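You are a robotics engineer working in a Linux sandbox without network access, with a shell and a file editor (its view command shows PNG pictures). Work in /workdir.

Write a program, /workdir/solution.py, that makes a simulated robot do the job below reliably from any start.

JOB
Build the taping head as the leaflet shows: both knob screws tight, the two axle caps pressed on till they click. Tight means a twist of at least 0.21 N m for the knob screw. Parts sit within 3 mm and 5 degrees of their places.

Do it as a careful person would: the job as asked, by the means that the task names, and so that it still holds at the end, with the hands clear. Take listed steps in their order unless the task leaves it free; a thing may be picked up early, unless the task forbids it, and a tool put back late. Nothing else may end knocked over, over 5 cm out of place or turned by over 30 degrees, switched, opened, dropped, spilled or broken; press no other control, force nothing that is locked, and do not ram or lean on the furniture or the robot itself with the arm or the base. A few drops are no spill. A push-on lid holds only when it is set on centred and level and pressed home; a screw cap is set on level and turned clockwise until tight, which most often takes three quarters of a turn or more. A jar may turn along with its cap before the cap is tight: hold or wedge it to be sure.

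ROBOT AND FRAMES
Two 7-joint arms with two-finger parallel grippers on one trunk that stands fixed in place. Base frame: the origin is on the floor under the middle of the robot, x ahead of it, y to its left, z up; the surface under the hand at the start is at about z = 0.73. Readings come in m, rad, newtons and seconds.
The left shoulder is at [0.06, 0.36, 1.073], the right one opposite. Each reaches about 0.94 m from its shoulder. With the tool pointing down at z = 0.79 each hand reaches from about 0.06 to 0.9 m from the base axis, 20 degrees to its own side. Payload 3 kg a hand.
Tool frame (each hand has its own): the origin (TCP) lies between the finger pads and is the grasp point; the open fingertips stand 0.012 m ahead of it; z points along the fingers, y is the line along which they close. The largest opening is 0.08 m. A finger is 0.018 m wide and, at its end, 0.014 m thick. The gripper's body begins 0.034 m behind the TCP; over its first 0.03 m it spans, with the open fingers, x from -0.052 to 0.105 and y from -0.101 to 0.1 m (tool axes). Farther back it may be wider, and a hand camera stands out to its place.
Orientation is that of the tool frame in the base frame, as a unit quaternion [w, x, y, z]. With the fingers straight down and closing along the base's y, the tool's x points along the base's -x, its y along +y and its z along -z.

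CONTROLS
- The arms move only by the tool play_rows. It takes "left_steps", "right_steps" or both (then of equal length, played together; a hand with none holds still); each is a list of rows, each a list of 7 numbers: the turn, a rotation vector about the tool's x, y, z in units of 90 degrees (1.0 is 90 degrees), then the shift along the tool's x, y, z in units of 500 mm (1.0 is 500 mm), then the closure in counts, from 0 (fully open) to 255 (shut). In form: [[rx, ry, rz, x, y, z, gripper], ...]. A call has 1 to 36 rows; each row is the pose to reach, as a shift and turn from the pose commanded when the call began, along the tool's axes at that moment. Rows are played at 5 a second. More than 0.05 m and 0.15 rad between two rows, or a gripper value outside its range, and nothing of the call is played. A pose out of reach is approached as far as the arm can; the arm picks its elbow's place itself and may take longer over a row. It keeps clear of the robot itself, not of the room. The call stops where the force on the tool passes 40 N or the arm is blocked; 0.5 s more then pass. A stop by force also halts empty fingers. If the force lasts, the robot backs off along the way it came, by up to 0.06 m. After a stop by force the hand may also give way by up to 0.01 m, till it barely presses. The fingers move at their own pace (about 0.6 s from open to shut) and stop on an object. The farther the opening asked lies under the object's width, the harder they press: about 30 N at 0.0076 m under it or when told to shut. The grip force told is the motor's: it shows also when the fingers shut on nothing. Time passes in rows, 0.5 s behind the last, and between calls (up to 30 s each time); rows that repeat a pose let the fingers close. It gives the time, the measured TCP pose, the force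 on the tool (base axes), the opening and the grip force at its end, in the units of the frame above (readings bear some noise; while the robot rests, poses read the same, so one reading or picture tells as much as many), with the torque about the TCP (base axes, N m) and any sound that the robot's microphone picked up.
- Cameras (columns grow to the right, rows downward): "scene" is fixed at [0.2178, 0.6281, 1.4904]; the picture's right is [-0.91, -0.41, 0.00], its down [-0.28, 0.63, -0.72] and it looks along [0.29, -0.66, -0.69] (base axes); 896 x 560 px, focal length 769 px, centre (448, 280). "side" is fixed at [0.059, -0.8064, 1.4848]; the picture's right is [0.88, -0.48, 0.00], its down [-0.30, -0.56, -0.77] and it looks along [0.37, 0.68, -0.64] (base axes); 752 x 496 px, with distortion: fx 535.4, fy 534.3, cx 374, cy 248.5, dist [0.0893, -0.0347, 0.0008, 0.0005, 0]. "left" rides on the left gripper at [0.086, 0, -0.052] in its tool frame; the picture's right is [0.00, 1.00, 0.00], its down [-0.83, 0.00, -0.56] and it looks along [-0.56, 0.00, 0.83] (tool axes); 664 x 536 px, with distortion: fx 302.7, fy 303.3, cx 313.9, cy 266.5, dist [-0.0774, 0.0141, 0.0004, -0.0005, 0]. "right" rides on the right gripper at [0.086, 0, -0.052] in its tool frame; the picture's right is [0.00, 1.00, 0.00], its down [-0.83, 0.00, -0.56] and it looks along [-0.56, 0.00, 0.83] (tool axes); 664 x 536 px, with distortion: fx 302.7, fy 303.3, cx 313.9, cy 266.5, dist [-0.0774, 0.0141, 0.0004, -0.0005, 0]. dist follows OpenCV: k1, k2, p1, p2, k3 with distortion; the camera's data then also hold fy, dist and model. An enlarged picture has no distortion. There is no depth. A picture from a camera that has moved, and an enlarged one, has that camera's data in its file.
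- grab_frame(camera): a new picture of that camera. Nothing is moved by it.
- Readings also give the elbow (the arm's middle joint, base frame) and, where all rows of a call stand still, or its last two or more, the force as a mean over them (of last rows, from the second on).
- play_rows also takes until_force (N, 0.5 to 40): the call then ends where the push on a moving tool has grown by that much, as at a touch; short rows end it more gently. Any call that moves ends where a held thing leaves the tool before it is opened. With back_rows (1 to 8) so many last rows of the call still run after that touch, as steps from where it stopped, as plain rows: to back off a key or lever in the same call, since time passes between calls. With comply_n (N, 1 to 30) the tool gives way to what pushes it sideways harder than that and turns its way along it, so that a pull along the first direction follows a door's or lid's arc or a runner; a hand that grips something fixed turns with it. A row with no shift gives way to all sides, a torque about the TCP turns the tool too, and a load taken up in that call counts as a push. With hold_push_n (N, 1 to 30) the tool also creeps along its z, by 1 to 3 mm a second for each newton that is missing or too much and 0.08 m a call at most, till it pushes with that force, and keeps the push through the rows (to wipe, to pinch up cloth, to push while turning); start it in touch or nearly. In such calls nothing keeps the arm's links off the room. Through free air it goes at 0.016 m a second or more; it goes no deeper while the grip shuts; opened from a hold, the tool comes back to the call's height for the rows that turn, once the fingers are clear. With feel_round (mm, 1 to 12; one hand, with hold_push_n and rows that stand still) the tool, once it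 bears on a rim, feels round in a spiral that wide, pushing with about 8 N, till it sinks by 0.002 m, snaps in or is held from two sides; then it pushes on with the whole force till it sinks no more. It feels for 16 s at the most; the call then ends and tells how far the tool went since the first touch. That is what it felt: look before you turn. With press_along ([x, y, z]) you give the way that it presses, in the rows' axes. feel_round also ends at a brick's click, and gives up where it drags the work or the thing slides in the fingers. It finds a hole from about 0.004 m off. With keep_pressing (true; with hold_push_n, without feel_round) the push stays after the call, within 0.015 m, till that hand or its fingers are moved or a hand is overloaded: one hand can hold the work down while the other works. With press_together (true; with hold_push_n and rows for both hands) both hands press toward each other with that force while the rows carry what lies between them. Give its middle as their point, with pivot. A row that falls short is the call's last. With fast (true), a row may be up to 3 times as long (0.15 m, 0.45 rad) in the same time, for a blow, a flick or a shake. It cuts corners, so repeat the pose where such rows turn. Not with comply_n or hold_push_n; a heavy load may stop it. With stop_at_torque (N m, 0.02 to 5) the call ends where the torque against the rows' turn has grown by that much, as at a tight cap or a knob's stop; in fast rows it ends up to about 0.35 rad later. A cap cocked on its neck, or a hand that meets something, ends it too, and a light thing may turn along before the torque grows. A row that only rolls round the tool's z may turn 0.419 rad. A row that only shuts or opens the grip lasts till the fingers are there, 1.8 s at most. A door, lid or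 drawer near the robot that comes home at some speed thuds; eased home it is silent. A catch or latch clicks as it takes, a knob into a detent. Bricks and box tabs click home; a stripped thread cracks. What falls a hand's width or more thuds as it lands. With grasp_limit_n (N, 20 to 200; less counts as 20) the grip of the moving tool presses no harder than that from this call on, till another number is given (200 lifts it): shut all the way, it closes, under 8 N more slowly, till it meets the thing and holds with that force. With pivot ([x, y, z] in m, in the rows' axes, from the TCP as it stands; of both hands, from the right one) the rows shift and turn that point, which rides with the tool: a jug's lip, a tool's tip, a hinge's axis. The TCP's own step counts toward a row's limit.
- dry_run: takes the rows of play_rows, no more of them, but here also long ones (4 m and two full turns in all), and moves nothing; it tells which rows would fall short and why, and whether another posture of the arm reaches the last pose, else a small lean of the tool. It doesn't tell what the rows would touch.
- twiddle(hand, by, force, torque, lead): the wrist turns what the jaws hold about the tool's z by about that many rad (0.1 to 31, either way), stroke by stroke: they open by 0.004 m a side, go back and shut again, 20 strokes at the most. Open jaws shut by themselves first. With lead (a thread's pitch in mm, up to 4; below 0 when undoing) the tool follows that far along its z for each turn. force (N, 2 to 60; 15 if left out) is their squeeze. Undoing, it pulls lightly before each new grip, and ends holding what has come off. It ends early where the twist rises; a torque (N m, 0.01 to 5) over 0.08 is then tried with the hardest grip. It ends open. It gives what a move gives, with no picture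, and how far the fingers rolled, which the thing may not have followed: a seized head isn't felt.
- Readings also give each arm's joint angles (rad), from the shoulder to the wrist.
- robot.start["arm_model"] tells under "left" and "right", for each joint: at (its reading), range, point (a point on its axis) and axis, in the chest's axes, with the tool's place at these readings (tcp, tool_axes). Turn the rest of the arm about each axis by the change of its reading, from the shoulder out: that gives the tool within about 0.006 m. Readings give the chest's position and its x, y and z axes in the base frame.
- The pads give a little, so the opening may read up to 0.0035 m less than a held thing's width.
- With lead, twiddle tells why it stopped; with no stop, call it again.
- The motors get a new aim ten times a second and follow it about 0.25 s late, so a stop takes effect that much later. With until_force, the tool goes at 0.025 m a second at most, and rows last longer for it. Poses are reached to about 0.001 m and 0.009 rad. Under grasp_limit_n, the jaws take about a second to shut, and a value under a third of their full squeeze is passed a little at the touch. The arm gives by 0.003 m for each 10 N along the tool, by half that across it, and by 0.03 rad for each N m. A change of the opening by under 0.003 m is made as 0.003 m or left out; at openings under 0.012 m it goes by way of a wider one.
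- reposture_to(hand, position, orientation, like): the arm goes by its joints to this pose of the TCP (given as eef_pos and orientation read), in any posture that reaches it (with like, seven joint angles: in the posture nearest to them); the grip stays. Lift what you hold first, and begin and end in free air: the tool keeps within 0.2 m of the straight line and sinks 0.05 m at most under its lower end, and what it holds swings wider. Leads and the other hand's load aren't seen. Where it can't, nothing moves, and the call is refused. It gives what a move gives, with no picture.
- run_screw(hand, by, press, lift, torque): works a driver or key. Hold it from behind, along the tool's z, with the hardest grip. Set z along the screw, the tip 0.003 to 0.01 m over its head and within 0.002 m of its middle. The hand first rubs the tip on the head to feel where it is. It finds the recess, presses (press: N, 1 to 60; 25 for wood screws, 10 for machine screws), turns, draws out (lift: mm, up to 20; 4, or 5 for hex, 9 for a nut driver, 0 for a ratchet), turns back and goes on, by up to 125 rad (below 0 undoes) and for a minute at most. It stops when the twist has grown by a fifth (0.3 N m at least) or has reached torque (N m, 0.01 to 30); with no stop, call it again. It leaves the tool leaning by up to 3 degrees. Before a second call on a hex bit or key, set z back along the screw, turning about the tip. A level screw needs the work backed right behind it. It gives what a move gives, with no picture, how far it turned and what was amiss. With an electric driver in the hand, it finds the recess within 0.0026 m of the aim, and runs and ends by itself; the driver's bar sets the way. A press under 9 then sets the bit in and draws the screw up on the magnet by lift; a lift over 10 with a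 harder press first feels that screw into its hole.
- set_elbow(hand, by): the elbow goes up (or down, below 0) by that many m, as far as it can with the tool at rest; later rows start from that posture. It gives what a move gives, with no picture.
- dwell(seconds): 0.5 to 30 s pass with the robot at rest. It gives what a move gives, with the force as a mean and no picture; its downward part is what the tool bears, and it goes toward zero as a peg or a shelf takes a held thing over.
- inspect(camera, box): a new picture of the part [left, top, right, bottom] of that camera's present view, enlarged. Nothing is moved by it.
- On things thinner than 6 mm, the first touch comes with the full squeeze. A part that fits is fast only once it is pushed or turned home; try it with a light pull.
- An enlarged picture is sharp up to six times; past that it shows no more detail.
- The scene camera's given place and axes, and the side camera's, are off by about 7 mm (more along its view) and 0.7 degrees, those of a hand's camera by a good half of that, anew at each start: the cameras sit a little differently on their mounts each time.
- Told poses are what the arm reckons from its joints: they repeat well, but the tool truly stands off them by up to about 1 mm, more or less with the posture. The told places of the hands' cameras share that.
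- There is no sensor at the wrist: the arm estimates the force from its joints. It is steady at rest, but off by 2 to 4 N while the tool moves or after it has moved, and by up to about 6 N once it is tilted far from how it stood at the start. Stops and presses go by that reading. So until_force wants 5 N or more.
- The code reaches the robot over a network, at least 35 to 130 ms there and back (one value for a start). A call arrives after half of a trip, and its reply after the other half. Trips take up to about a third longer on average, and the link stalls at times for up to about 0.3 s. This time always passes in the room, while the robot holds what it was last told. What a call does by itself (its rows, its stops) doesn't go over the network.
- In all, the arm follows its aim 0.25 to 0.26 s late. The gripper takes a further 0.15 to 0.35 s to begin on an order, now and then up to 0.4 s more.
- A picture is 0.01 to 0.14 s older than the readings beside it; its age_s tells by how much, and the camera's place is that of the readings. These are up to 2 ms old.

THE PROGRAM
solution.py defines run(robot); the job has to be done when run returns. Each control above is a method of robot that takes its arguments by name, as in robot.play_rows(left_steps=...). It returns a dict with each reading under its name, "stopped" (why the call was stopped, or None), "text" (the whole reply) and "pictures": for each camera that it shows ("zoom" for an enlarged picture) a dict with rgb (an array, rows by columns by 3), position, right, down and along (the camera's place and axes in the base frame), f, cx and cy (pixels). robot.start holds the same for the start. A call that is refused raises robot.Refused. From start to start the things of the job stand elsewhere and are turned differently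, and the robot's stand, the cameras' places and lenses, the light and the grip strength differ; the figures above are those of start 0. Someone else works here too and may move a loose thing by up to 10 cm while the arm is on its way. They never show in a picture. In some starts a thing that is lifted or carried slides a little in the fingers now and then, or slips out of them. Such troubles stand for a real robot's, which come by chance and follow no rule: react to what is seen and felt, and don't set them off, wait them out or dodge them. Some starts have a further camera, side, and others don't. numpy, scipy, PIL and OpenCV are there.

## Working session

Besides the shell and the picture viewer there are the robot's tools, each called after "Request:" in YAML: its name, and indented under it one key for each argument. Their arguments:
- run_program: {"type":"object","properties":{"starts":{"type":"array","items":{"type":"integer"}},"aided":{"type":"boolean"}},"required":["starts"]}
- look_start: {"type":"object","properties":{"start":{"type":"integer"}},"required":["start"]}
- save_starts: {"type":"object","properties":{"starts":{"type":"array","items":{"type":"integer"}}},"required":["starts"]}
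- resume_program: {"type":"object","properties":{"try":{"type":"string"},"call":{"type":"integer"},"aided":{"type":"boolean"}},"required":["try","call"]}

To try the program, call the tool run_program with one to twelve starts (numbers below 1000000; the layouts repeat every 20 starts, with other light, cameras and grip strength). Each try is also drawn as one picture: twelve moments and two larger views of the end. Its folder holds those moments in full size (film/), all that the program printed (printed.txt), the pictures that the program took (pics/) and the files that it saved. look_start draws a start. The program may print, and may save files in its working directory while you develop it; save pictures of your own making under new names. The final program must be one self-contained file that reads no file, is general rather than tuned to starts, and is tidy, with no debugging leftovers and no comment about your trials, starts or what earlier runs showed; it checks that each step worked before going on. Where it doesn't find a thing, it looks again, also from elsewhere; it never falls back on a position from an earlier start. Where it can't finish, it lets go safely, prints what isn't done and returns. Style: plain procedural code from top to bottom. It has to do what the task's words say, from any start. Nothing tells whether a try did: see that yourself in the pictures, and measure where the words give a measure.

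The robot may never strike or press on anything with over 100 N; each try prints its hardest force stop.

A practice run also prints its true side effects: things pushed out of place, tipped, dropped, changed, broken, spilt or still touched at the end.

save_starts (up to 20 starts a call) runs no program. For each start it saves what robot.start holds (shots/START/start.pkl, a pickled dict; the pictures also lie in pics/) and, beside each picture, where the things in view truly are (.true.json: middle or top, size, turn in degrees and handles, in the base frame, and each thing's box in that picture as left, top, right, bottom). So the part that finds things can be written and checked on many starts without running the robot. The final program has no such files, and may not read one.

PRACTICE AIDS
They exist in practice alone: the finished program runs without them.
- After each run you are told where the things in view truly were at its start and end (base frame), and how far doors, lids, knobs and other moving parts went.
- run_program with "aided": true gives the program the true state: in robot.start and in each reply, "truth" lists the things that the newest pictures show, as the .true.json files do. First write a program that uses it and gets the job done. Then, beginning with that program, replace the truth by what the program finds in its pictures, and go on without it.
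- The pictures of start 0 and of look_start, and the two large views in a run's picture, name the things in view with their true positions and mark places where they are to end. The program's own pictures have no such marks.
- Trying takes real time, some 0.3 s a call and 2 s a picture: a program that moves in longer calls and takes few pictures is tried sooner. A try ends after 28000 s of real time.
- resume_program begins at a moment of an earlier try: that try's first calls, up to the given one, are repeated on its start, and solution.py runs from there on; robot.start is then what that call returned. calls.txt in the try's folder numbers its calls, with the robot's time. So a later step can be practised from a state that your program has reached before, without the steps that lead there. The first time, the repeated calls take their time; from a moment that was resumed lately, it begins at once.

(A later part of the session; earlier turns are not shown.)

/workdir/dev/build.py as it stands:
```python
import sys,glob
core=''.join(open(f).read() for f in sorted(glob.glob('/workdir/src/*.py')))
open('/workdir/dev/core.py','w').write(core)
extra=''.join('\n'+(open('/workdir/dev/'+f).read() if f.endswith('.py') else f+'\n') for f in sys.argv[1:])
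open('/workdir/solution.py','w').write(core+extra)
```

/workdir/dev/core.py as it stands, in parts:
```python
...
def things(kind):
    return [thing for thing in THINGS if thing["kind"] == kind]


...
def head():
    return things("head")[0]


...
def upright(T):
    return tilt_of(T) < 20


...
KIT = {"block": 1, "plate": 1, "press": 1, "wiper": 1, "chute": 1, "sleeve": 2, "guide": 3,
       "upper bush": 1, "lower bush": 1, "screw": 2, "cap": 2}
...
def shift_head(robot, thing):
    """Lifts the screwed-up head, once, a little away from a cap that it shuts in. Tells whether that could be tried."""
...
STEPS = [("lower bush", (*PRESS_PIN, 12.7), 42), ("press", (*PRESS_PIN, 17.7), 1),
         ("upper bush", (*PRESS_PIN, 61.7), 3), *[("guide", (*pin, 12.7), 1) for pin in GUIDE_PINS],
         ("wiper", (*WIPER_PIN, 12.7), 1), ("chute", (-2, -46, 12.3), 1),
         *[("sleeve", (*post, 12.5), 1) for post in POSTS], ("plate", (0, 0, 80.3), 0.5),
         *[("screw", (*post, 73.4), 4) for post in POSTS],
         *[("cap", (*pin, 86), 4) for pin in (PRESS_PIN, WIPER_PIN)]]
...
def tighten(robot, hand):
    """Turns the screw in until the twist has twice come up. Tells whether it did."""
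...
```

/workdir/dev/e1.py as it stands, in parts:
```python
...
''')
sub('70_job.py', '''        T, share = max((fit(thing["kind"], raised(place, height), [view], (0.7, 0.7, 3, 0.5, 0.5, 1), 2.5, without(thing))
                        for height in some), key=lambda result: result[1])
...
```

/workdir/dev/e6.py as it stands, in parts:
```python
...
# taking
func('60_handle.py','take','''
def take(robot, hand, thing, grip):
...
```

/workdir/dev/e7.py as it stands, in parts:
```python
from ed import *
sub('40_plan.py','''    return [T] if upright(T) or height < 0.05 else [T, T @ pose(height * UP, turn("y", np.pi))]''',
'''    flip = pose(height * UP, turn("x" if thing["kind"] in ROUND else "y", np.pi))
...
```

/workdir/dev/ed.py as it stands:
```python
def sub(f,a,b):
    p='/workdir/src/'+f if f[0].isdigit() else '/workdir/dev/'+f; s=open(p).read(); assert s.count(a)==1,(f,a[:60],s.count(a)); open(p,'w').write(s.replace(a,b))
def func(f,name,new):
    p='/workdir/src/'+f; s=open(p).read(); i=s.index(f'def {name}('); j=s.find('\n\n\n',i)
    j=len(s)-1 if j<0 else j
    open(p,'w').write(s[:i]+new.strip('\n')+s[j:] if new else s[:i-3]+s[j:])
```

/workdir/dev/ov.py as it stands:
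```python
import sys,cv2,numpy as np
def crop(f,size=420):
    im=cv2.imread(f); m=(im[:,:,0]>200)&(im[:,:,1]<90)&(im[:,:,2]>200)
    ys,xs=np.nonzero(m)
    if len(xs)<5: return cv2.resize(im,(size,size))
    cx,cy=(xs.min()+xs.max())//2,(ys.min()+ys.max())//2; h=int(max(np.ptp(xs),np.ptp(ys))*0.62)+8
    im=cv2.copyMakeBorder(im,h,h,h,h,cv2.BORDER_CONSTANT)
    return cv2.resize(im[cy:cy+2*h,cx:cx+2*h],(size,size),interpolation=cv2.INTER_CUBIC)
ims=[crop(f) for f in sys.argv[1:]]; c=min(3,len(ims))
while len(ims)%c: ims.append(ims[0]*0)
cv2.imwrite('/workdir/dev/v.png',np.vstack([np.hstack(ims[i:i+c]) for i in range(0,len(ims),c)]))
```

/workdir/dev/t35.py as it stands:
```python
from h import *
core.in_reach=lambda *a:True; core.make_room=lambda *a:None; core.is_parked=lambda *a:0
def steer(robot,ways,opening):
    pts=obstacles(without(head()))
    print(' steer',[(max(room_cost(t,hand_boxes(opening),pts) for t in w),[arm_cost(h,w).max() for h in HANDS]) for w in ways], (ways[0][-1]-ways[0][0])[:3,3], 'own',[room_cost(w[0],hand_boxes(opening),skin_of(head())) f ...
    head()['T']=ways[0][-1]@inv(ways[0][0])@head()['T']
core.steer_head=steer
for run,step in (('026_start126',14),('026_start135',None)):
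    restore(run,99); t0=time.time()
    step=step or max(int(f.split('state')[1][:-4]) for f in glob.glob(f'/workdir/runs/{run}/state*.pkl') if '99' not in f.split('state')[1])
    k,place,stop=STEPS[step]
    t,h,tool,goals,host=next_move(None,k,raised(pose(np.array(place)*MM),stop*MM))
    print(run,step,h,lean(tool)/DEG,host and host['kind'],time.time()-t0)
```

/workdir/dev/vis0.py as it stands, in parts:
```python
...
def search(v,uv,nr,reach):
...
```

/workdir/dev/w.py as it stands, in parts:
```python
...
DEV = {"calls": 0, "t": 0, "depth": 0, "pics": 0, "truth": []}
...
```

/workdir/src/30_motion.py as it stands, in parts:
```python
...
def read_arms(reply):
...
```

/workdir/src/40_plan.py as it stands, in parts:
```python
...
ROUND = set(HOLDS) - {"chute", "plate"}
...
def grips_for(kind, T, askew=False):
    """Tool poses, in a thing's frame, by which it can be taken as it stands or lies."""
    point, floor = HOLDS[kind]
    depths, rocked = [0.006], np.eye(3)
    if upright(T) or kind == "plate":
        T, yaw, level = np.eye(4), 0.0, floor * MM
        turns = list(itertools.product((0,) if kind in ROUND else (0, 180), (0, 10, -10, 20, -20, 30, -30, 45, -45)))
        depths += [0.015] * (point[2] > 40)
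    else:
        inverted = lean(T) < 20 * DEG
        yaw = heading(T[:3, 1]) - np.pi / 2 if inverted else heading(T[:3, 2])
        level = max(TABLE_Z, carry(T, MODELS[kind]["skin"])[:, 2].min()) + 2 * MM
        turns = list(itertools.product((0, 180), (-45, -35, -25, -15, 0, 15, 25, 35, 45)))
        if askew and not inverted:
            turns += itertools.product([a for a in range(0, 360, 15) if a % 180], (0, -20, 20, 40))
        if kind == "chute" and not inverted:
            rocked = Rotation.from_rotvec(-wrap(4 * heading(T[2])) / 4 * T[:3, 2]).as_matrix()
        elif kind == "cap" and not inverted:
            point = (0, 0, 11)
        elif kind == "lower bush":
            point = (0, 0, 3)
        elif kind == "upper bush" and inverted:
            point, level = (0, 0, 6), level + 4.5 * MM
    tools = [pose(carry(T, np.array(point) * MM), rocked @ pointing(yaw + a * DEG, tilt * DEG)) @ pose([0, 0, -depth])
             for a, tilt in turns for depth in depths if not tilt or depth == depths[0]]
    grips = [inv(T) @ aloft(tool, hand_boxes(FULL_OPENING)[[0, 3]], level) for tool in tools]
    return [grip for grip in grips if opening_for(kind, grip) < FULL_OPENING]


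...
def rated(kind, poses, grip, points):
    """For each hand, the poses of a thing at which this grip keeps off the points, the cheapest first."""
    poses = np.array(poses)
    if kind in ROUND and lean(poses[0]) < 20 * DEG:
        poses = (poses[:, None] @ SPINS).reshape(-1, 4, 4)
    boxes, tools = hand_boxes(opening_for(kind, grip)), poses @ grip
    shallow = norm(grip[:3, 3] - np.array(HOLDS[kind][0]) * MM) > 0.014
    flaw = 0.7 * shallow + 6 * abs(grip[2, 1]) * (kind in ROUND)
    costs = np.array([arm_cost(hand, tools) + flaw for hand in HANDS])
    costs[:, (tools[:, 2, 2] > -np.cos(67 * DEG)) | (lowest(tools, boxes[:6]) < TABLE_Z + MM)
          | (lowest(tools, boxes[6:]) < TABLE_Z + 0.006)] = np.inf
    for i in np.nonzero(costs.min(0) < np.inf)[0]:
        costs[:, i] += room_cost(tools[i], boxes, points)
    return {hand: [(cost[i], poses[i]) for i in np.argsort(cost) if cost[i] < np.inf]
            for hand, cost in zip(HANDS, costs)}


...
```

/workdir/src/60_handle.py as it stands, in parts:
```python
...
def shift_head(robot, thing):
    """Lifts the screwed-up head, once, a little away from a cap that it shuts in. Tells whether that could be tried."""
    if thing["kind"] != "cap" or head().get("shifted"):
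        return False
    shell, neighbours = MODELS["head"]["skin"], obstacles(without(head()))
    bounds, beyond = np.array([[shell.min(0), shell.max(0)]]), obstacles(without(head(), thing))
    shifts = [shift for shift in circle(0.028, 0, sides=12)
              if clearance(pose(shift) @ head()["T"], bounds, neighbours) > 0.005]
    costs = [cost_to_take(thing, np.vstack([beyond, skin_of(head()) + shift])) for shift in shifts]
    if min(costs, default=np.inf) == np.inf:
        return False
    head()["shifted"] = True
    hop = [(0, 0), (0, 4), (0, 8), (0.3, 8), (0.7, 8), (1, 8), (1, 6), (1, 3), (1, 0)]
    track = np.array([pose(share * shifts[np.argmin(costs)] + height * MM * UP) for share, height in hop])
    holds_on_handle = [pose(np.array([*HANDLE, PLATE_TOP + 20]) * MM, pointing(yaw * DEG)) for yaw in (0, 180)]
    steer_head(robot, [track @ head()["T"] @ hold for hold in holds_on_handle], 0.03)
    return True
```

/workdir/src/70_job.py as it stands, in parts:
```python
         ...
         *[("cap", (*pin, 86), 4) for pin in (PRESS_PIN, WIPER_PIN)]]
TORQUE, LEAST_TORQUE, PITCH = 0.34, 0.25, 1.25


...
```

```bash
cd /workdir; N=40 python dev/sum.py 034_start143 034_start138 | cut -c1-210; head -1 runs/034_start143/log.txt runs/034_start138/log.txt runs/034_start136/log.txt
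```

```text
##### 034_start138 [566 914s] end | Stopped: no way was found to take the knob screw to its place. / Not fitted: knob screw, axle cap, axle cap
  0 lower bush | [73 111s] fit measure_thing lower bush share 0.24 n169 d[ 0.7 -0.3 -0. ] r[-0. -0. -0.2]
  0 lower bush | [73 111s] MULTI 0.22 d[-4.9 -0.1 -0. ]
  0 lower bush | [75 115s] > look_for (lower bush@[0.403 0.239 0.74 ])
  0 lower bush | [84 128s] find lower bush ['[0.388 0.161 0.739] 0.70/1.59 t0', '[0.388 0.161 0.74 ] 0.74/1.42 t1', '[0.498 0.314 0.739] 0.86/1.26 t180', '[0.389 0.161 0.741] 0.49/1.14 t119', '[0.388 0.159 0.72
  0 lower bush | [87 136s] < take = False cpu5.1
  4 guide | [209 285s] play_rows {} | heard: thud | F [-1.6, -1.3, 0.5] M [0.08, -0.3, -0.3] gap 0.0436 z 0.9171
  4 guide | [209 285s] FORCED DROP guide
  4 guide | [211 287s] > look_for (guide@[0.527 0.116 0.893])
  4 guide | [220 301s] find guide ['[0.396 0.271 0.742] 0.80/1.36 t90', '[0.396 0.271 0.743] 0.83/1.18 t89', '[0.656 0.217 0.763] 0.60/0.83 t0']
  8 sleeve | [345 470s] play_rows {} | heard: thud | F [-0.5, -0.3, -1.2] M [-0.04, -0.1, -0.3] gap 0.0413 z 0.9182
  8 sleeve | [345 470s] FORCED DROP sleeve
  8 sleeve | [347 472s] > look_for (sleeve@[0.538 0.166 0.894])
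  8 sleeve | [356 486s] find sleeve ['[0.527 0.181 0.764] 0.71/1.22 t0', '[0.526 0.181 0.764] 0.74/1.05 t1']
  11 screw | [492 669s] > look_for (screw@[ 0.564 -0.208 0.766])
  11 screw | [503 690s] find screw ['[ 0.565 -0.208 0.766] 0.62/1.43 t0', '[ 0.564 -0.207 0.766] 0.64/1.24 t7', '[ 0.564 -0.208 0.765] 0.66/1.20 t7', '[ 0.564 -0.198 0.77 ] 0.38/1.12 t65', '[ 0.566 -0.208 0.787
  12 screw | [550 880s] play_rows {} | heard: thud | F [-0.5, -1.5, 1.0] M [0.17, 0.03, 0.18] gap 0.0467 z 0.8882
  12 screw | [550 880s] FORCED DROP screw
  12 screw | [552 882s] > look_for (screw@[ 0.44 -0.062 0.879])
  12 screw | [561 895s] find screw ['[ 0.514 -0.072 0.74 ] 0.78/1.47 t65', '[ 0.514 -0.072 0.74 ] 0.77/1.27 t66', '[ 0.514 -0.072 0.74 ] 0.75/1.25 t66', '[ 0.518 -0.063 0.744] 0.43/1.13 t90', '[0.638 0.076 0.82
  12 screw | [564 908s] < shift_head = False cpu0.0
##### 034_start143 [557 882s] end | Stopped: no way was found to take the tape chute to its place. / Not fitted: tape chute, spacer sleeve, spacer sleeve, cover plate, knob screw, knob screw, axle cap, axle cap
   | [68 112s] > take right screw@[ 0.746 -0.119 0.74 ] [-0.0055 -0. 0.0295]y-6t65.5
   | [75 122s] fit measure_thing screw share 0.95 n169 d[-0.1 -0.6 0.2] r[-0.8 2.4 -0.6]
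   | [90 147s] fit measure_thing screw share 0.51 n137 d[-1.2 0.4 -0. ] r[-3.7 0.2 19.2]
  4 guide | [238 344s] play_rows {} | heard: thud | F [-1.9, 1.8, 0.6] M [-0.15, -0.2, 0.09] gap 0.0431 z 0.9212
  4 guide | [238 344s] FORCED DROP guide
  4 guide | [240 346s] > look_for (guide@[0.666 0.121 0.897])
  4 guide | [249 361s] fit gone sleeve share 0.29 n143 d[ 2.2 -1.7 -0.1] r[-0. -0. 0.2]
  4 guide | [249 361s] find guide ['[0.699 0.13 0.742] 0.70/1.27 t90', '[0.699 0.13 0.742] 0.72/1.08 t89', '[0.758 0.196 0.742] 0.43/0.90 t90', '[0.784 0.265 0.763] 0.42/0.80 t0', '[0.755 0.2 0.74 ] 0.45/0.73 t
  4 guide | [252 370s] find sleeve ['[0.757 0.198 0.741] 0.56/1.27 t90', '[0.757 0.198 0.74 ] 0.54/1.06 t88', '[ 0.637 -0.174 0.753] 0.37/0.76 t90', '[ 0.631 -0.182 0.746] 0.57/0.76 t83', '[0.7 0.131 0.741] 0.4
  4 guide | [255 375s] MULTI 0.81 d[-0.3 0.3 -0.2]
  5 guide | [303 449s] fit grip guide share 0.17 n95 d[-0.2 0.5 -0. ] r[-0.1 0.1 -0.1] TRUE d[-1.7 -5. -0.4] tilt 91 vs 89.9
  5 guide | [305 452s] fit grip guide share 0.16 n95 d[ 0.3 0.1 -0.2] r[-0.1 0. 0.1] TRUE d[-1.8 -5.4 0.4] tilt 92 vs 90.0
  5 guide | [307 456s] play_rows {'until_force': 10} | stopped in row 5 (left hand): force | F [0.7, 1.7, 3.4] M [-0.24, -0.04, 0.16] gap 0.0228 z 0.7482
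  5 guide | [310 460s] fit measure_thing guide share 0.92 n106 d[-1.1 -5.1 0.4] r[-2.6 -2. 15.7]
  5 guide | [317 465s] fit measure_thing guide share 0.95 n106 d[-0.1 0.2 0.3] r[ 1.7 2.2 -0.1]
  6 wiper | [345 511s] fit gone chute share 0.10 n176 d[ 1.3 -3.4 0. ] r[-0. -0. -3.4]
  6 wiper | [345 511s] > look_for (chute@[0.681 0.105 0.763])
  6 wiper | [354 526s] find chute ['[0.692 0.06 0.763] 0.55/1.14 t0', '[0.692 0.061 0.762] 0.58/0.97 t2', '[0.694 0.06 0.759] 0.32/0.88 t90', '[0.692 0.061 0.762] 0.58/0.84 t2', '[0.688 0.054 0.775] 0.33/0.79 t
  6 wiper | [357 539s] fit measure_thing chute share 0.56 n128 d[-0.5 0.5 0. ] r[0. 0. 3.1]
  6 wiper | [357 539s] MULTI 0.59 d[-0.7 0.3 0.1]
  6 wiper | [360 544s] fit measure_thing chute share 0.56 n144 d[-0.4 -0.4 -0. ] r[0. 0. 0.7]
  6 wiper | [360 544s] MULTI 0.56 d[-0.4 -0.4 -0. ]
  6 wiper | [363 549s] fit measure_thing chute share 0.69 n118 d[1.2 4.9 0.3] r[ 7.9 -2.1 0.1]
  6 wiper | [363 549s] MULTI 0.72 d[ 3.8 11. 0.6]
  6 wiper | [366 554s] fit measure_thing chute share 0.53 n141 d[ 0.3 -1.9 -0. ] r[-2.5 -0.2 0.7]
  6 wiper | [366 554s] MULTI 0.55 d[ 1. -0.2 -0.1]
  6 wiper | [369 558s] fit measure_thing chute share 0.29 n120 d[2.4 2. 0. ] r[1.3 0.4 0.3]
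  6 wiper | [369 558s] MULTI 0.50 d[ -4.8 -12. -0.1]
  6 wiper | [372 563s] fit measure_thing chute share 0.32 n149 d[-1.3 1.6 0.1] r[1.5 1.2 1.4]
  6 wiper | [372 563s] MULTI 0.46 d[-3.6 7.2 -3. ]
  6 wiper | [375 568s] fit measure_thing chute share 0.68 n117 d[1.1 4.9 0.2] r[ 8.2 -2.3 0. ]
  6 wiper | [375 568s] MULTI 0.72 d[ 2.8 10.7 0.6]
  6 wiper | [378 573s] fit measure_thing chute share 0.57 n138 d[ 0.2 -2.4 -0.1] r[-3.7 -0.1 0.9]
  6 wiper | [378 573s] MULTI 0.58 d[0.7 0.8 0. ]
  6 wiper | [381 578s] fit measure_thing chute share 0.43 n133 d[ 1.3 -1.9 0. ] r[ 0. 0. -4.3]
  6 wiper | [381 578s] MULTI 0.47 d[ 0.3 -3.3 -0.1]
  6 wiper | [384 583s] fit measure_thing chute share 0.39 n127 d[-3.8 1.7 0.1] r[ 0. -0. -5.1]
  6 wiper | [384 583s] MULTI 0.39 d[-3. 3.1 0. ]
  6 wiper | [387 588s] fit measure_thing chute share 0.33 n121 d[-4. 1.1 0.1] r[0.7 0.1 2.1]
  6 wiper | [387 588s] MULTI 0.31 d[-3.1 0.2 -0.1]
  ... 72
==> runs/034_start143/log.txt <==
[0 0s] DROPS {9: 0.83, 4: 0.46, 14: 0.54}

==> runs/034_start138/log.txt <==
[0 0s] DROPS {8: 0.34, 12: 0.89, 4: 0.65, 13: 0.96}

==> runs/034_start136/log.txt <==
[0 0s] DROPS {5: 0.73, 11: 0.54, 12: (0.0, 0.054), 13: 0.9}
```

```bash
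cd /workdir/runs; python - <<'E'
import glob,re,collections
C=collections.Counter(); odd=[]
for f in sorted(glob.glob('0[123]*/log.txt')):
    s=open(f).read()
    for blk in re.findall(r'> tighten(.*?)< tighten = (\w+)',s,re.S):
        seq=[]
        for m in re.finditer(r"'by': (\d+), 'torque': ([0-9.]+).*?rolled: ([0-9.-]+) / strokes: (\d+)(?: / stopped: ([^|]*))?",blk[0]):
            why=m[5] or ''
            seq.append((float(m[3]),'T' if 'asked' in why else ('S'+re.search(r'about ([0-9.]+)',why)[1] if 'about' in why else ('-' if not why else why[:50])),m[2]))
        if not seq or seq[0][2]!='0.34': continue
        key=''.join(x[1][0] for x in seq); C[key]+=1
        if key not in('-TT','TT'): odd.append((f[:-8],[(x[0],x[1]) for x in seq]))
        else: C['second roll %.1f'%round(seq[-1][0]*2/2,0)]+=1; C['total %d'%(round(sum(x[0] for x in seq[:-1])/3)*3)]+=1
print(C)
for o in odd: print(o)
E
grep -h "about .* N m" 0*/log.txt | head -2 | cut -c1-400
```

```text
Counter({'-TT': 9, 'total 30': 9, 'second roll 0.0': 8, '-T-T': 1, 'second roll 2.0': 1})
('015_start46', [(19.024, '-'), (10.647, 'T'), (2.007, '-'), (0.035, 'T')])
[646 1028s]  twiddle {'hand': 'right', 'by': 31, 'torque': 0.34, 'lead': 1.25} | fingers rolled: 10.838 / strokes: 6 / stopped: it turns too hard, or the strokes slip, at about 0.30 N m | F [0.9, -0.3, -1.7] M [-0.06, 0.12, 0.08] gap 0.0423 z 0.8386
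```

```bash
cd /workdir/runs; python - <<'E'
import glob,re,collections
C=collections.Counter(); odd=[]; R=[];T=[]
for f in sorted(glob.glob('0[123]*/log.txt')):
    s=open(f).read()
    for blk in s.split('====='):
        seq=[]
        for m in re.finditer(r"'by': (\d+), 'torque': ([0-9.]+).*?rolled: ([0-9.-]+) / strokes: (\d+)(?: / stopped: ([^|]*))?",blk):
            why=m[5] or ''
            seq.append((float(m[3]),'T' if 'asked' in why else ('S'+re.search(r'about ([0-9.]+)',why)[1] if 'about' in why else ('-' if not why else why[:50])),m[2]))
        if not seq or seq[0][2]!='0.34': continue
        key=''.join(x[1][0] for x in seq); C[key]+=1
        if key not in('-TT','TT'): odd.append((f[:-8],[(x[0],x[1]) for x in seq]))
        else: R.append(seq[-1][0]); T.append(sum(x[0] for x in seq[:-1]))
print(C)
import numpy as np
print(np.round(np.percentile(R,[0,25,50,75,90,100]),2),np.round(np.percentile(T,[0,5,25,50,75,95,100]),1))
for o in odd: print(o)
E
```

```text
Counter({'-TT': 92, '-T-T': 13, '-T--T': 3, '-T------T---T': 1, '-ST': 1, '-T-------T-T': 1, '-T------T-------': 1})
[0.02 0.02 0.04 0.04 0.51 1.52] [29.4 29.4 29.5 29.7 29.7 30.3 30.4]
('015_start46', [(19.024, '-'), (10.647, 'T'), (2.007, '-'), (0.035, 'T')])
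('018_start51', [(18.85, '-'), (10.821, 'T'), (2.007, '-'), (0.227, 'T')])
('018_start52', [(18.85, '-'), (10.821, 'T'), (2.007, '-'), (2.007, '-'), (0.297, 'T')])
('018_start56', [(18.85, '-'), (10.838, 'T'), (2.007, '-'), (1.676, 'T')])
('018_start59', [(18.85, '-'), (11.537, 'T'), (2.007, '-'), (0.035, 'T')])
('018_start60', [(18.85, '-'), (10.821, 'T'), (2.007, '-'), (0.035, 'T')])
('020_start62', [(19.024, '-'), (11.868, 'T'), (2.007, '-'), (2.007, '-'), (2.007, '-'), (2.007, '-'), (2.007, '-'), (2.007, '-'), (0.017, 'T'), (2.007, '-'), (2.007, '-'), (2.007, '-'), (0.297, 'T')])
('020_start64', [(18.675, '-'), (10.821, 'T'), (2.007, '-'), (2.007, '-'), (0.855, 'T')])
('020_start66', [(18.85, '-'), (10.821, 'T'), (2.007, '-'), (0.017, 'T')])
('020_start80', [(18.85, '-'), (10.821, 'T'), (2.007, '-'), (0.017, 'T')])
('022_start93', [(18.675, '-'), (10.838, 'S0.30'), (1.204, 'T')])
('022_start99', [(18.85, '-'), (10.821, 'T'), (2.007, '-'), (0.017, 'T')])
('026_start125', [(18.85, '-'), (10.821, 'T'), (2.007, '-'), (0.017, 'T')])
('026_start125', [(18.85, '-'), (11.537, 'T'), (2.007, '-'), (0.017, 'T')])
('026_start132', [(18.85, '-'), (10.821, 'T'), (2.007, '-'), (0.262, 'T')])
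('026_start135', [(19.024, '-'), (10.838, 'T'), (2.007, '-'), (0.035, 'T')])
('034_start150', [(17.977, '-'), (11.729, 'T'), (2.007, '-'), (2.007, '-'), (0.524, 'T')])
('034_start150', [(19.024, '-'), (10.821, 'T'), (2.007, '-'), (0.524, 'T')])
('034_start159', [(18.85, '-'), (10.961, 'T'), (2.007, '-'), (2.007, '-'), (2.007, '-'), (2.007, '-'), (2.007, '-'), (2.007, '-'), (15.725, '-'), (14.992, 'T'), (2.007, '-'), (0.96, 'T')])
('034_start159', [(18.151, '-'), (12.235, 'T'), (2.007, '-'), (2.007, '-'), (2.007, '-'), (2.007, '-'), (2.007, '-'), (2.007, '-'), (3.787, 'T'), (2.007, '-'), (2.007, '-'), (2.007, '-'), (2.007, '-'), (2.007, '-'), (2.007, '-'), (2.007, '-')])
```

```bash
cd /workdir/runs; awk '/===== step 11/{p=1} /===== step 12/{p=0} p' 034_start159/log.txt | grep -E "twiddle|gap_over|grasp|head share" | tail -20| sed "s/'hand': //; s/, 'torque': 0.34, 'lead': 1.25//; s/the twist at the wrist rose to the//" | cut -c1-200;  awk '/===== step 11/{p=1} /===== step 13/{p=0} p' 020_start62/log.txt | grep -E "twiddle|gap_over|grasp|head share" | sed "s/'hand': //; s/, 'torque': 0.34, 'lead': 1.25//; s/the twist at the wrist rose to the//" | cut -c1-200 | tail -24
```

```text
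[616 922s]  twiddle {'right', 'by': 31} | fingers rolled: 18.85 / strokes: 7 | F [-0.4, 1.6, -0.8] M [-0.19, 0.0, -0.14] gap 0.0418 z 0.8458
[617 980s]  twiddle {'right', 'by': 31} | fingers rolled: 10.961 / strokes: 6 / stopped:  torque asked for | F [-1.4, -0.2, -0.3] M [0.08, -0.07, -0.23] gap 0.0412 z 0.8445
[618 997s]  twiddle {'right', 'by': 2} | fingers rolled: 2.007 / strokes: 2 | F [-1.9, -1.2, -2.3] M [0.04, -0.11, -0.18] gap 0.0412 z 0.8449
[619 1020s]  twiddle {'right', 'by': 2} | fingers rolled: 2.007 / strokes: 3 | F [-0.9, -1.4, -0.5] M [0.02, -0.02, -0.09] gap 0.0406 z 0.8448
[620 1045s]  twiddle {'right', 'by': 2} | fingers rolled: 2.007 / strokes: 3 | F [-1.6, 0.3, 0.3] M [0.03, -0.1, -0.22] gap 0.0418 z 0.845
[621 1069s]  twiddle {'right', 'by': 2} | fingers rolled: 2.007 / strokes: 3 | F [-0.4, -0.8, -0.7] M [0.03, -0.05, -0.28] gap 0.0412 z 0.8451
[622 1093s]  twiddle {'right', 'by': 2} | fingers rolled: 2.007 / strokes: 3 | F [-1.7, -0.3, 0.4] M [-0.07, -0.14, -0.16] gap 0.0412 z 0.8458
[623 1110s]  twiddle {'right', 'by': 2} | fingers rolled: 2.007 / strokes: 2 | F [-1.7, -2.0, -1.4] M [0.14, -0.19, -0.09] gap 0.0415 z 0.8468
[626 1112s]   fit measure_thing head share 0.85 n534 d[-0.6 -0.8  0.3] r[0.2 0.  0.5]
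[627 1112s]  < gap_over = -3.9808358087034534e-05 cpu0.4
[630 1125s]  < grasp = False cpu0.0
[633 1128s]   fit measure_thing head share 0.91 n401 d[-0.3  0.9 -0.3] r[-0.2  0.1 -0.2]
[634 1128s]  < gap_over = 0.0005029326419532243 cpu0.3
[638 1133s]  < grasp = True cpu0.0
[639 1204s]  twiddle {'right', 'by': 31} | fingers rolled: 15.725 / strokes: 7 | F [-1.1, -0.7, 0.3] M [-0.17, -0.03, -0.13] gap 0.0415 z 0.8473
[640 1285s]  twiddle {'right', 'by': 31} | fingers rolled: 14.992 / strokes: 7 / stopped:  torque asked for | F [-3.0, 0.0, -1.4] M [-0.34, -0.27, -0.12] gap 0.0412 z 0.8478
[641 1303s]  twiddle {'right', 'by': 2} | fingers rolled: 2.007 / strokes: 2 | F [-0.9, -1.1, -1.6] M [0.03, -0.09, -0.26] gap 0.0412 z 0.8488
[642 1331s]  twiddle {'right', 'by': 2} | fingers rolled: 0.96 / strokes: 2 / stopped:  torque asked for | F [-1.6, 0.3, -1.0] M [-0.18, -0.23, -0.15] gap 0.0412 z 0.8485
[645 1334s]   fit measure_thing head share 0.82 n845 d[-0.8 -0.1  0.4] r[-0.1 -0.  -0.2]
[646 1334s]  < gap_over = 0.00035264825555758605 cpu0.4
[507 809s]  < grasp = True cpu0.0
[538 855s]  < grasp = True cpu0.0
[562 886s]  < grasp = True cpu0.0
[588 914s]  < grasp = True cpu0.0
[594 921s]   fit measure_thing head share 0.83 n691 d[-0.3  0.1  0.3] r[-0.2  0.1 -0.2]
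[597 923s]   fit measure_thing head share 0.84 n608 d[0.2 0.2 0.1] r[-0.   0.1  0.1]
[600 993s]  twiddle {'right', 'by': 31} | fingers rolled: 19.024 / strokes: 7 | F [-1.3, -0.8, 1.2] M [0.19, 0.0, 0.06] gap 0.0415 z 0.8445
[601 1052s]  twiddle {'right', 'by': 31} | fingers rolled: 11.868 / strokes: 6 / stopped:  torque asked for | F [-1.3, -0.5, 0.0] M [0.09, 0.08, -0.09] gap 0.041 z 0.8446
[602 1078s]  twiddle {'right', 'by': 2} | fingers rolled: 2.007 / strokes: 3 | F [-0.5, -0.9, -1.1] M [0.15, 0.05, -0.19] gap 0.0411 z 0.8456
[603 1102s]  twiddle {'right', 'by': 2} | fingers rolled: 2.007 / strokes: 3 | F [-0.6, 0.5, 0.5] M [0.09, 0.11, -0.18] gap 0.0414 z 0.8461
[604 1126s]  twiddle {'right', 'by': 2} | fingers rolled: 2.007 / strokes: 3 | F [-0.2, 0.7, 1.9] M [-0.1, 0.22, -0.1] gap 0.0416 z 0.8472
[605 1143s]  twiddle {'right', 'by': 2} | fingers rolled: 2.007 / strokes: 2 | F [-0.7, 0.8, -0.5] M [-0.06, 0.16, -0.05] gap 0.0414 z 0.8479
[606 1168s]  twiddle {'right', 'by': 2} | fingers rolled: 2.007 / strokes: 2 | F [0.0, -0.3, 0.8] M [0.08, 0.22, -0.14] gap 0.0411 z 0.8484
[607 1192s]  twiddle {'right', 'by': 2} | fingers rolled: 2.007 / strokes: 2 | F [-0.1, 1.6, 1.5] M [-0.08, 0.21, -0.14] gap 0.0413 z 0.8489
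[610 1194s]   fit measure_thing head share 0.92 n432 d[-0.3 -0.9 -0.1] r[ 0.1  0.1 -0.1]
[611 1194s]  < gap_over = 0.00020176816255712549 cpu0.4
[616 1206s]  < grasp = True cpu0.0
[617 1218s]  twiddle {'right', 'by': 31} | fingers rolled: 0.017 / strokes: 2 / stopped:  torque asked for | F [-1.5, -0.9, 0.8] M [0.14, -0.01, -0.02] gap 0.0416 z 0.8406
[618 1227s]  twiddle {'right', 'by': 2} | fingers rolled: 2.007 / strokes: 2 | F [0.1, 0.7, 1.0] M [0.07, 0.17, -0.13] gap 0.0416 z 0.841
[619 1244s]  twiddle {'right', 'by': 2} | fingers rolled: 2.007 / strokes: 2 | F [0.0, 0.1, 0.8] M [0.08, 0.13, -0.13] gap 0.0419 z 0.8413
[620 1272s]  twiddle {'right', 'by': 2} | fingers rolled: 2.007 / strokes: 3 | F [-0.4, 0.2, -0.4] M [0.0, 0.15, -0.18] gap 0.042 z 0.842
[621 1292s]  twiddle {'right', 'by': 2} | fingers rolled: 0.297 / strokes: 2 / stopped:  torque asked for | F [0.7, -1.0, 1.0] M [0.18, 0.18, -0.14] gap 0.0425 z 0.8422
[624 1295s]   fit measure_thing head share 0.96 n266 d[ 0.3 -0.1  0.1] r[ 0.   0.1 -0. ]
[625 1295s]  < gap_over = 0.0002598844979012638 cpu0.4
```

```bash
cd /workdir/dev; cat > e.py <<'E'
from ed import *
sub('70_job.py','''TORQUE, LEAST_TORQUE, PITCH = 0.34, 0.25, 1.25
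''','''TORQUE, LEAST_TORQUE, PITCH = 0.34, 0.28, 1.25
''')
func('70_job.py','tighten','''def turn_in(robot, hand, angle, torques):
    """Turns the screw by the angle, once for each torque. Tells whether the twist came up."""
    for torque in torques:
        why = read_arms(robot.twiddle(hand=hand, by=angle, torque=torque, lead=PITCH))["stopped"] or ""
        slipped = re.search(r"about ([0-9.]+) N m", why)
        if "torque asked for" in why or (slipped and float(slipped[1]) >= LEAST_TORQUE):
            return True
    return False


def tighten(robot, hand):
    """Turns the screw in until the twist comes up, and then follows that up. Tells whether it is tight."""
    if not turn_in(robot, hand, 31, [TORQUE] * 3) and not turn_in(robot, hand, 4, [LEAST_TORQUE] * 3):
        return False
    turn_in(robot, hand, 2, [TORQUE] * 3)
    return True
''')
sub('60_handle.py','''    """Lifts the screwed-up head, once, a little away from a cap that it shuts in. Tells whether that could be tried."""
    if thing["kind"] != "cap" or head().get("shifted"):''','''    """Lifts the head, once a screw holds its plate, a little away from a part that it shuts in.

    Tells whether that could be tried; it is done once at the most.
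    """
    if len(things("screw")) == KIT["screw"] or head().get("shifted"):''')
E
python e.py; python build.py; cd ../runs/034_start143; grep -nE "^\[(3[4-9][0-9]|4[0-9][0-9]|5[0-9][0-9]) " log.txt | grep -vE "MULTI|measure_thing" | cut -c1-260 | head -40; ls o03[456]*; cd ../../dev; python ov.py ../runs/034_start143/o0345_chute.jpg ../runs/034_start143/o0357_chute.jpg ../runs/034_start143/o0360_chute.jpg ../runs/034_start143/o0363_chute.jpg
```

```text
244:[341 504s] < next_move = (wiper@[0.577 0.109 0.763], right, [0.577  0.1095 0.7869]y86t0.0, ([ 0.6138 -0.143   0.7448]y-90t0.1), head@[ 0.652 -0.051  0.78 ]) cpu0.5
245:[341 504s] > take  right wiper@[0.577 0.109 0.763] [-0.     0.     0.057]y0t0.0
246:[345 511s]  fit gone chute share 0.10 n176 d[ 1.3 -3.4  0. ] r[-0.  -0.  -3.4]
247:[345 511s]  fit gone sleeve share 0.45 n143 d[ 1.1 -1.2 -0.1] r[-0.   0.  -2.1]
248:[345 511s]  > look_for  (chute@[0.681 0.105 0.763])
249:[354 526s]   fit gone sleeve share 0.48 n142 d[ 0.5 -2.  -0.2] r[-0.  -0.  -1.9]
250:[354 526s]   find chute ['[0.692 0.06  0.763] 0.55/1.14 t0', '[0.692 0.061 0.762] 0.58/0.97 t2', '[0.694 0.06  0.759] 0.32/0.88 t90', '[0.692 0.061 0.762] 0.58/0.84 t2', '[0.688 0.054 0.775] 0.33/0.79 t0']
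251:[354 526s]      truly [([0.693, 0.071, 0.765], 19)]
276:[390 592s]   < confirmed = () cpu4.4
277:[418 628s]   find chute ['[0.692 0.06  0.763] 0.52/1.05 t0', '[0.691 0.06  0.762] 0.54/0.87 t1', '[0.69  0.061 0.759] 0.33/0.82 t90', '[0.685 0.061 0.771] 0.32/0.80 t90', '[0.69  0.053 0.762] 0.43/0.71 t98']
278:[418 628s]      truly [([0.693, 0.071, 0.765], 19)]
303:[454 704s]   < confirmed = () cpu4.0
304:[454 704s]   > tip_frame 
305:[459 712s]    play_rows {'until_force': 10} |  | F [-1.6, 0.5, 2.5] M [-0.14, -0.19, -0.07] gap 0.0204 z 0.8242
307:[464 724s]   < tip_frame = True cpu0.3
308:[492 760s]   find chute ['[0.697 0.082 0.763] 0.79/1.35 t0', '[0.697 0.082 0.763] 0.80/1.16 t0', '[0.697 0.082 0.763] 0.80/0.99 t0', '[0.7   0.082 0.759] 0.42/0.94 t90', '[0.696 0.083 0.775] 0.49/0.88 t0']
309:[492 760s]      truly [([0.695, 0.082, 0.763], 0)]
311:[495 775s]   < confirmed = (chute@[0.696 0.081 0.762]) cpu0.1
312:[495 775s]   find sleeve ['[0.754 0.201 0.741] 0.48/0.98 t90', '[0.756 0.201 0.739] 0.53/0.82 t89']
313:[495 775s]      truly [([0.782, 0.264, 0.764], 0), ([0.756, 0.198, 0.741], 90)]
316:[500 792s]   < confirmed = (sleeve@[0.757 0.198 0.741]) cpu0.2
317:[500 792s]  < look_for = None cpu54.2
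318:[500 792s] < take = False cpu54.3
319:[504 798s] < next_move = (wiper@[0.577 0.109 0.763], right, [0.577  0.1095 0.7869]y86t0.0, ([ 0.6091 -0.1417  0.7438]y-91t0.2), head@[ 0.648 -0.05   0.78 ]) cpu0.5
320:[504 798s] > take  right wiper@[0.577 0.109 0.763] [-0.     0.     0.057]y0t0.0
323:[513 812s]   play_rows {'until_force': 10} |  | F [1.2, -0.2, 2.2] M [0.0, 0.13, 0.03] gap 0.0458 z 0.787
324:[514 814s]  < grasp = True cpu0.0
325:[515 817s] < take = True cpu0.2
326:[515 817s] > put  right head@[ 0.648 -0.05   0.78 ] ([ 0.092  -0.038   0.0137]y0t0.0)
327:[519 820s]   fit grip wiper share 0.88 n108 d[ 0.1 -0.3  0. ] r[-0.1 -0.  -0. ] TRUE d[-0.5  0.9 -0.4] tilt 0 vs 0.3
329:[522 822s]   fit grip wiper share 0.87 n109 d[ 0.  -0.1 -0.2] r[ 0.  0. -0.] TRUE d[-0.6  0.1  0.3] tilt 0 vs 0.3
331:[524 824s]  < line_up = [ 0.6089 -0.141   0.7444]y69t0.3 cpu0.7
332:[524 824s]  residual [-0.2 -0.1 84.6]
333:[525 831s]  play_rows {'until_force': 10} |  | F [-1.9, -1.8, 0.2] M [-0.09, -0.28, -0.02] gap 0.0336 z 0.8017
334:[525 831s]  lowered True [-0.   0.3  0.6]
335:[525 831s] < put = [ 0.6089 -0.141   0.7444]y69t0.3 cpu0.7
337:[529 834s]   fit seated wiper share 0.99 n128 d[-0.2 -0.   0.6] r[ 0.2 -0.  -0. ]
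338:[529 834s]  < gap_over = 0.0005898333645316667 cpu0.3
339:[529 834s] < finish = True cpu0.3
340:[529 834s] ===== step 7 chute
o0345_chute.jpg
o0345_sleeve.jpg
o0354_sleeve.jpg
o0357_chute.jpg
o0360_chute.jpg
o0363_chute.jpg
o0366_chute.jpg
o0369_chute.jpg
```

View /workdir/dev/v.png

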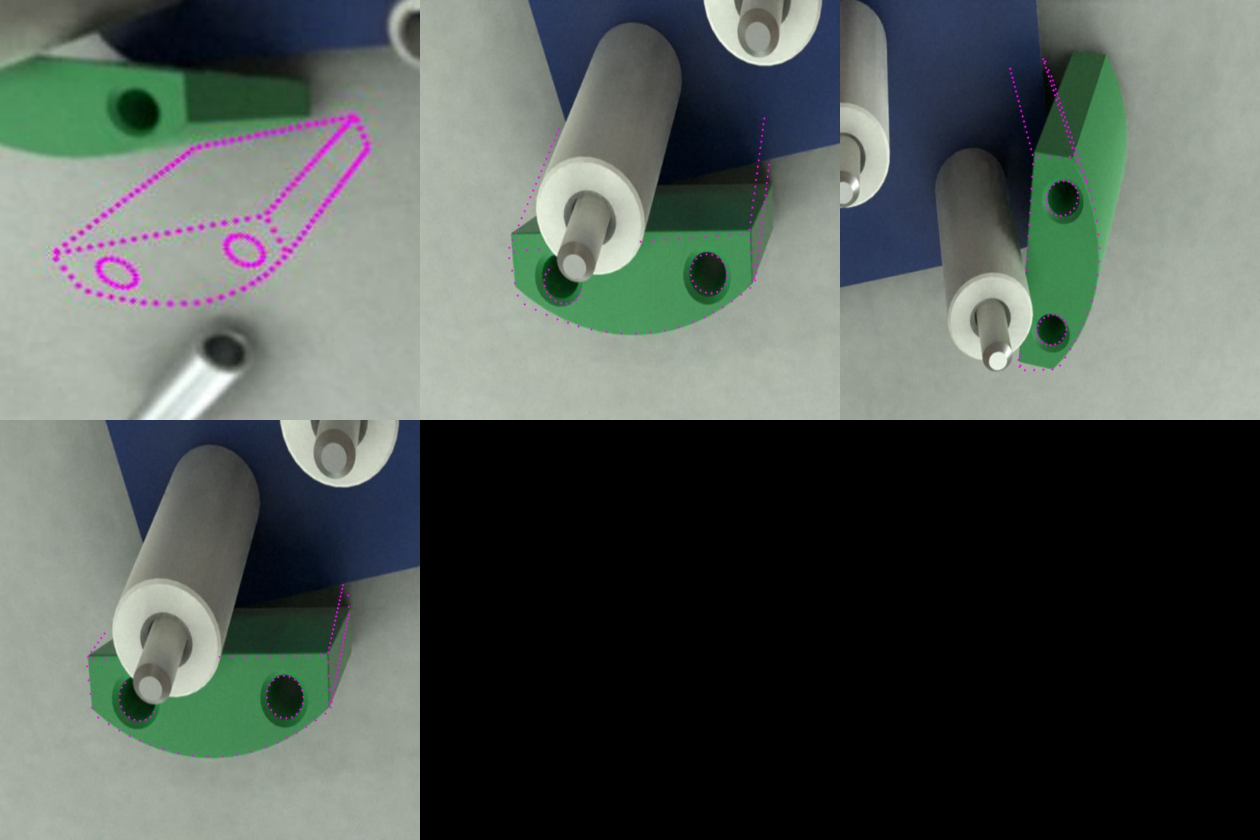

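```bash
cd /workdir/dev; cat > e.py <<'E'
from ed import *
sub('40_plan.py','''        turns = list(itertools.product((0,) if kind in ROUND else (0, 180), (0, 10, -10, 20, -20, 30, -30, 45, -45)))
''','''        sides = {"chute": (0, 90, 180, 270), "plate": (0, 180)}.get(kind, (0,))
        turns = list(itertools.product(sides, (0, 10, -10, 20, -20, 30, -30, 45, -45)))
''')
sub('40_plan.py','''    flaw = 0.7 * shallow + 6 * abs(grip[2, 1]) * (kind in ROUND)
''','''    by_the_ends = abs(grip[2, 1]) if kind in ROUND else abs(grip[0, 1]) * upright(poses[0])
    flaw = 0.7 * shallow + 6 * by_the_ends
''')
E
python e.py; python build.py; sed -i "s/for run,step in .*/for run,step in (('034_start143',7),('034_start138',12),('026_start126',14)):/; s/print(run,step,h,/print(run,step,h,(inv(t['T'])@tool)[:3,1],/" t35.py; python t35.py
```

```text
034_start143 7 left [ 1. -0.  0.] 9.985997522042313 head 0.05067253112792969
 steer [(np.float64(0.0), [np.float64(0.2527990438759101), np.float64(0.18720347158678952)]), (np.float64(0.0), [np.float64(0.14122978600415395), np.float64(0.1507876572535003)])] [0.    0.028 0.   ] own [np.float64(1.1250895796387765), np.float64(1.1250895796387765)]
034_start138 12 right [-0.379  0.491 -0.785] 19.999999999999936 None 2.7771401405334473
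 steer [(np.float64(0.0), [np.float64(0.004412018701457347), np.float64(inf)]), (np.float64(0.0), [np.float64(inf), np.float64(0.005887635192451894)])] [-0.028  0.     0.   ] own [np.float64(1.1150238271871649), np.float64(1.1150238271871649)]
026_start126 14 right [0. 1. 0.] 20.005185231639807 head 4.382054328918457
```

```bash
cd /workdir/dev; cat >> w.py <<'E'
FORCE = False
_grips_for = grips_for
def grips_for(kind, T, askew=False):
    g = _grips_for(kind, T, askew)
    return [x for x in g if abs(x[0, 1]) > 0.9] if FORCE and kind == "chute" and upright(T) and DEV.get("step") == 7 else g
_fp2 = fit_part
def fit_part(robot, kind, place, drop):
    if FORCE and STEPS.index((kind, place, drop)) == 12: shift_head(robot, things("cap")[0])
    _fp2(robot, kind, place, drop)
E
python build.py w.py 'MAX_CALLS=1700; LATE_DROPS=1; FORCE=True'
```

```text
(no output)
```

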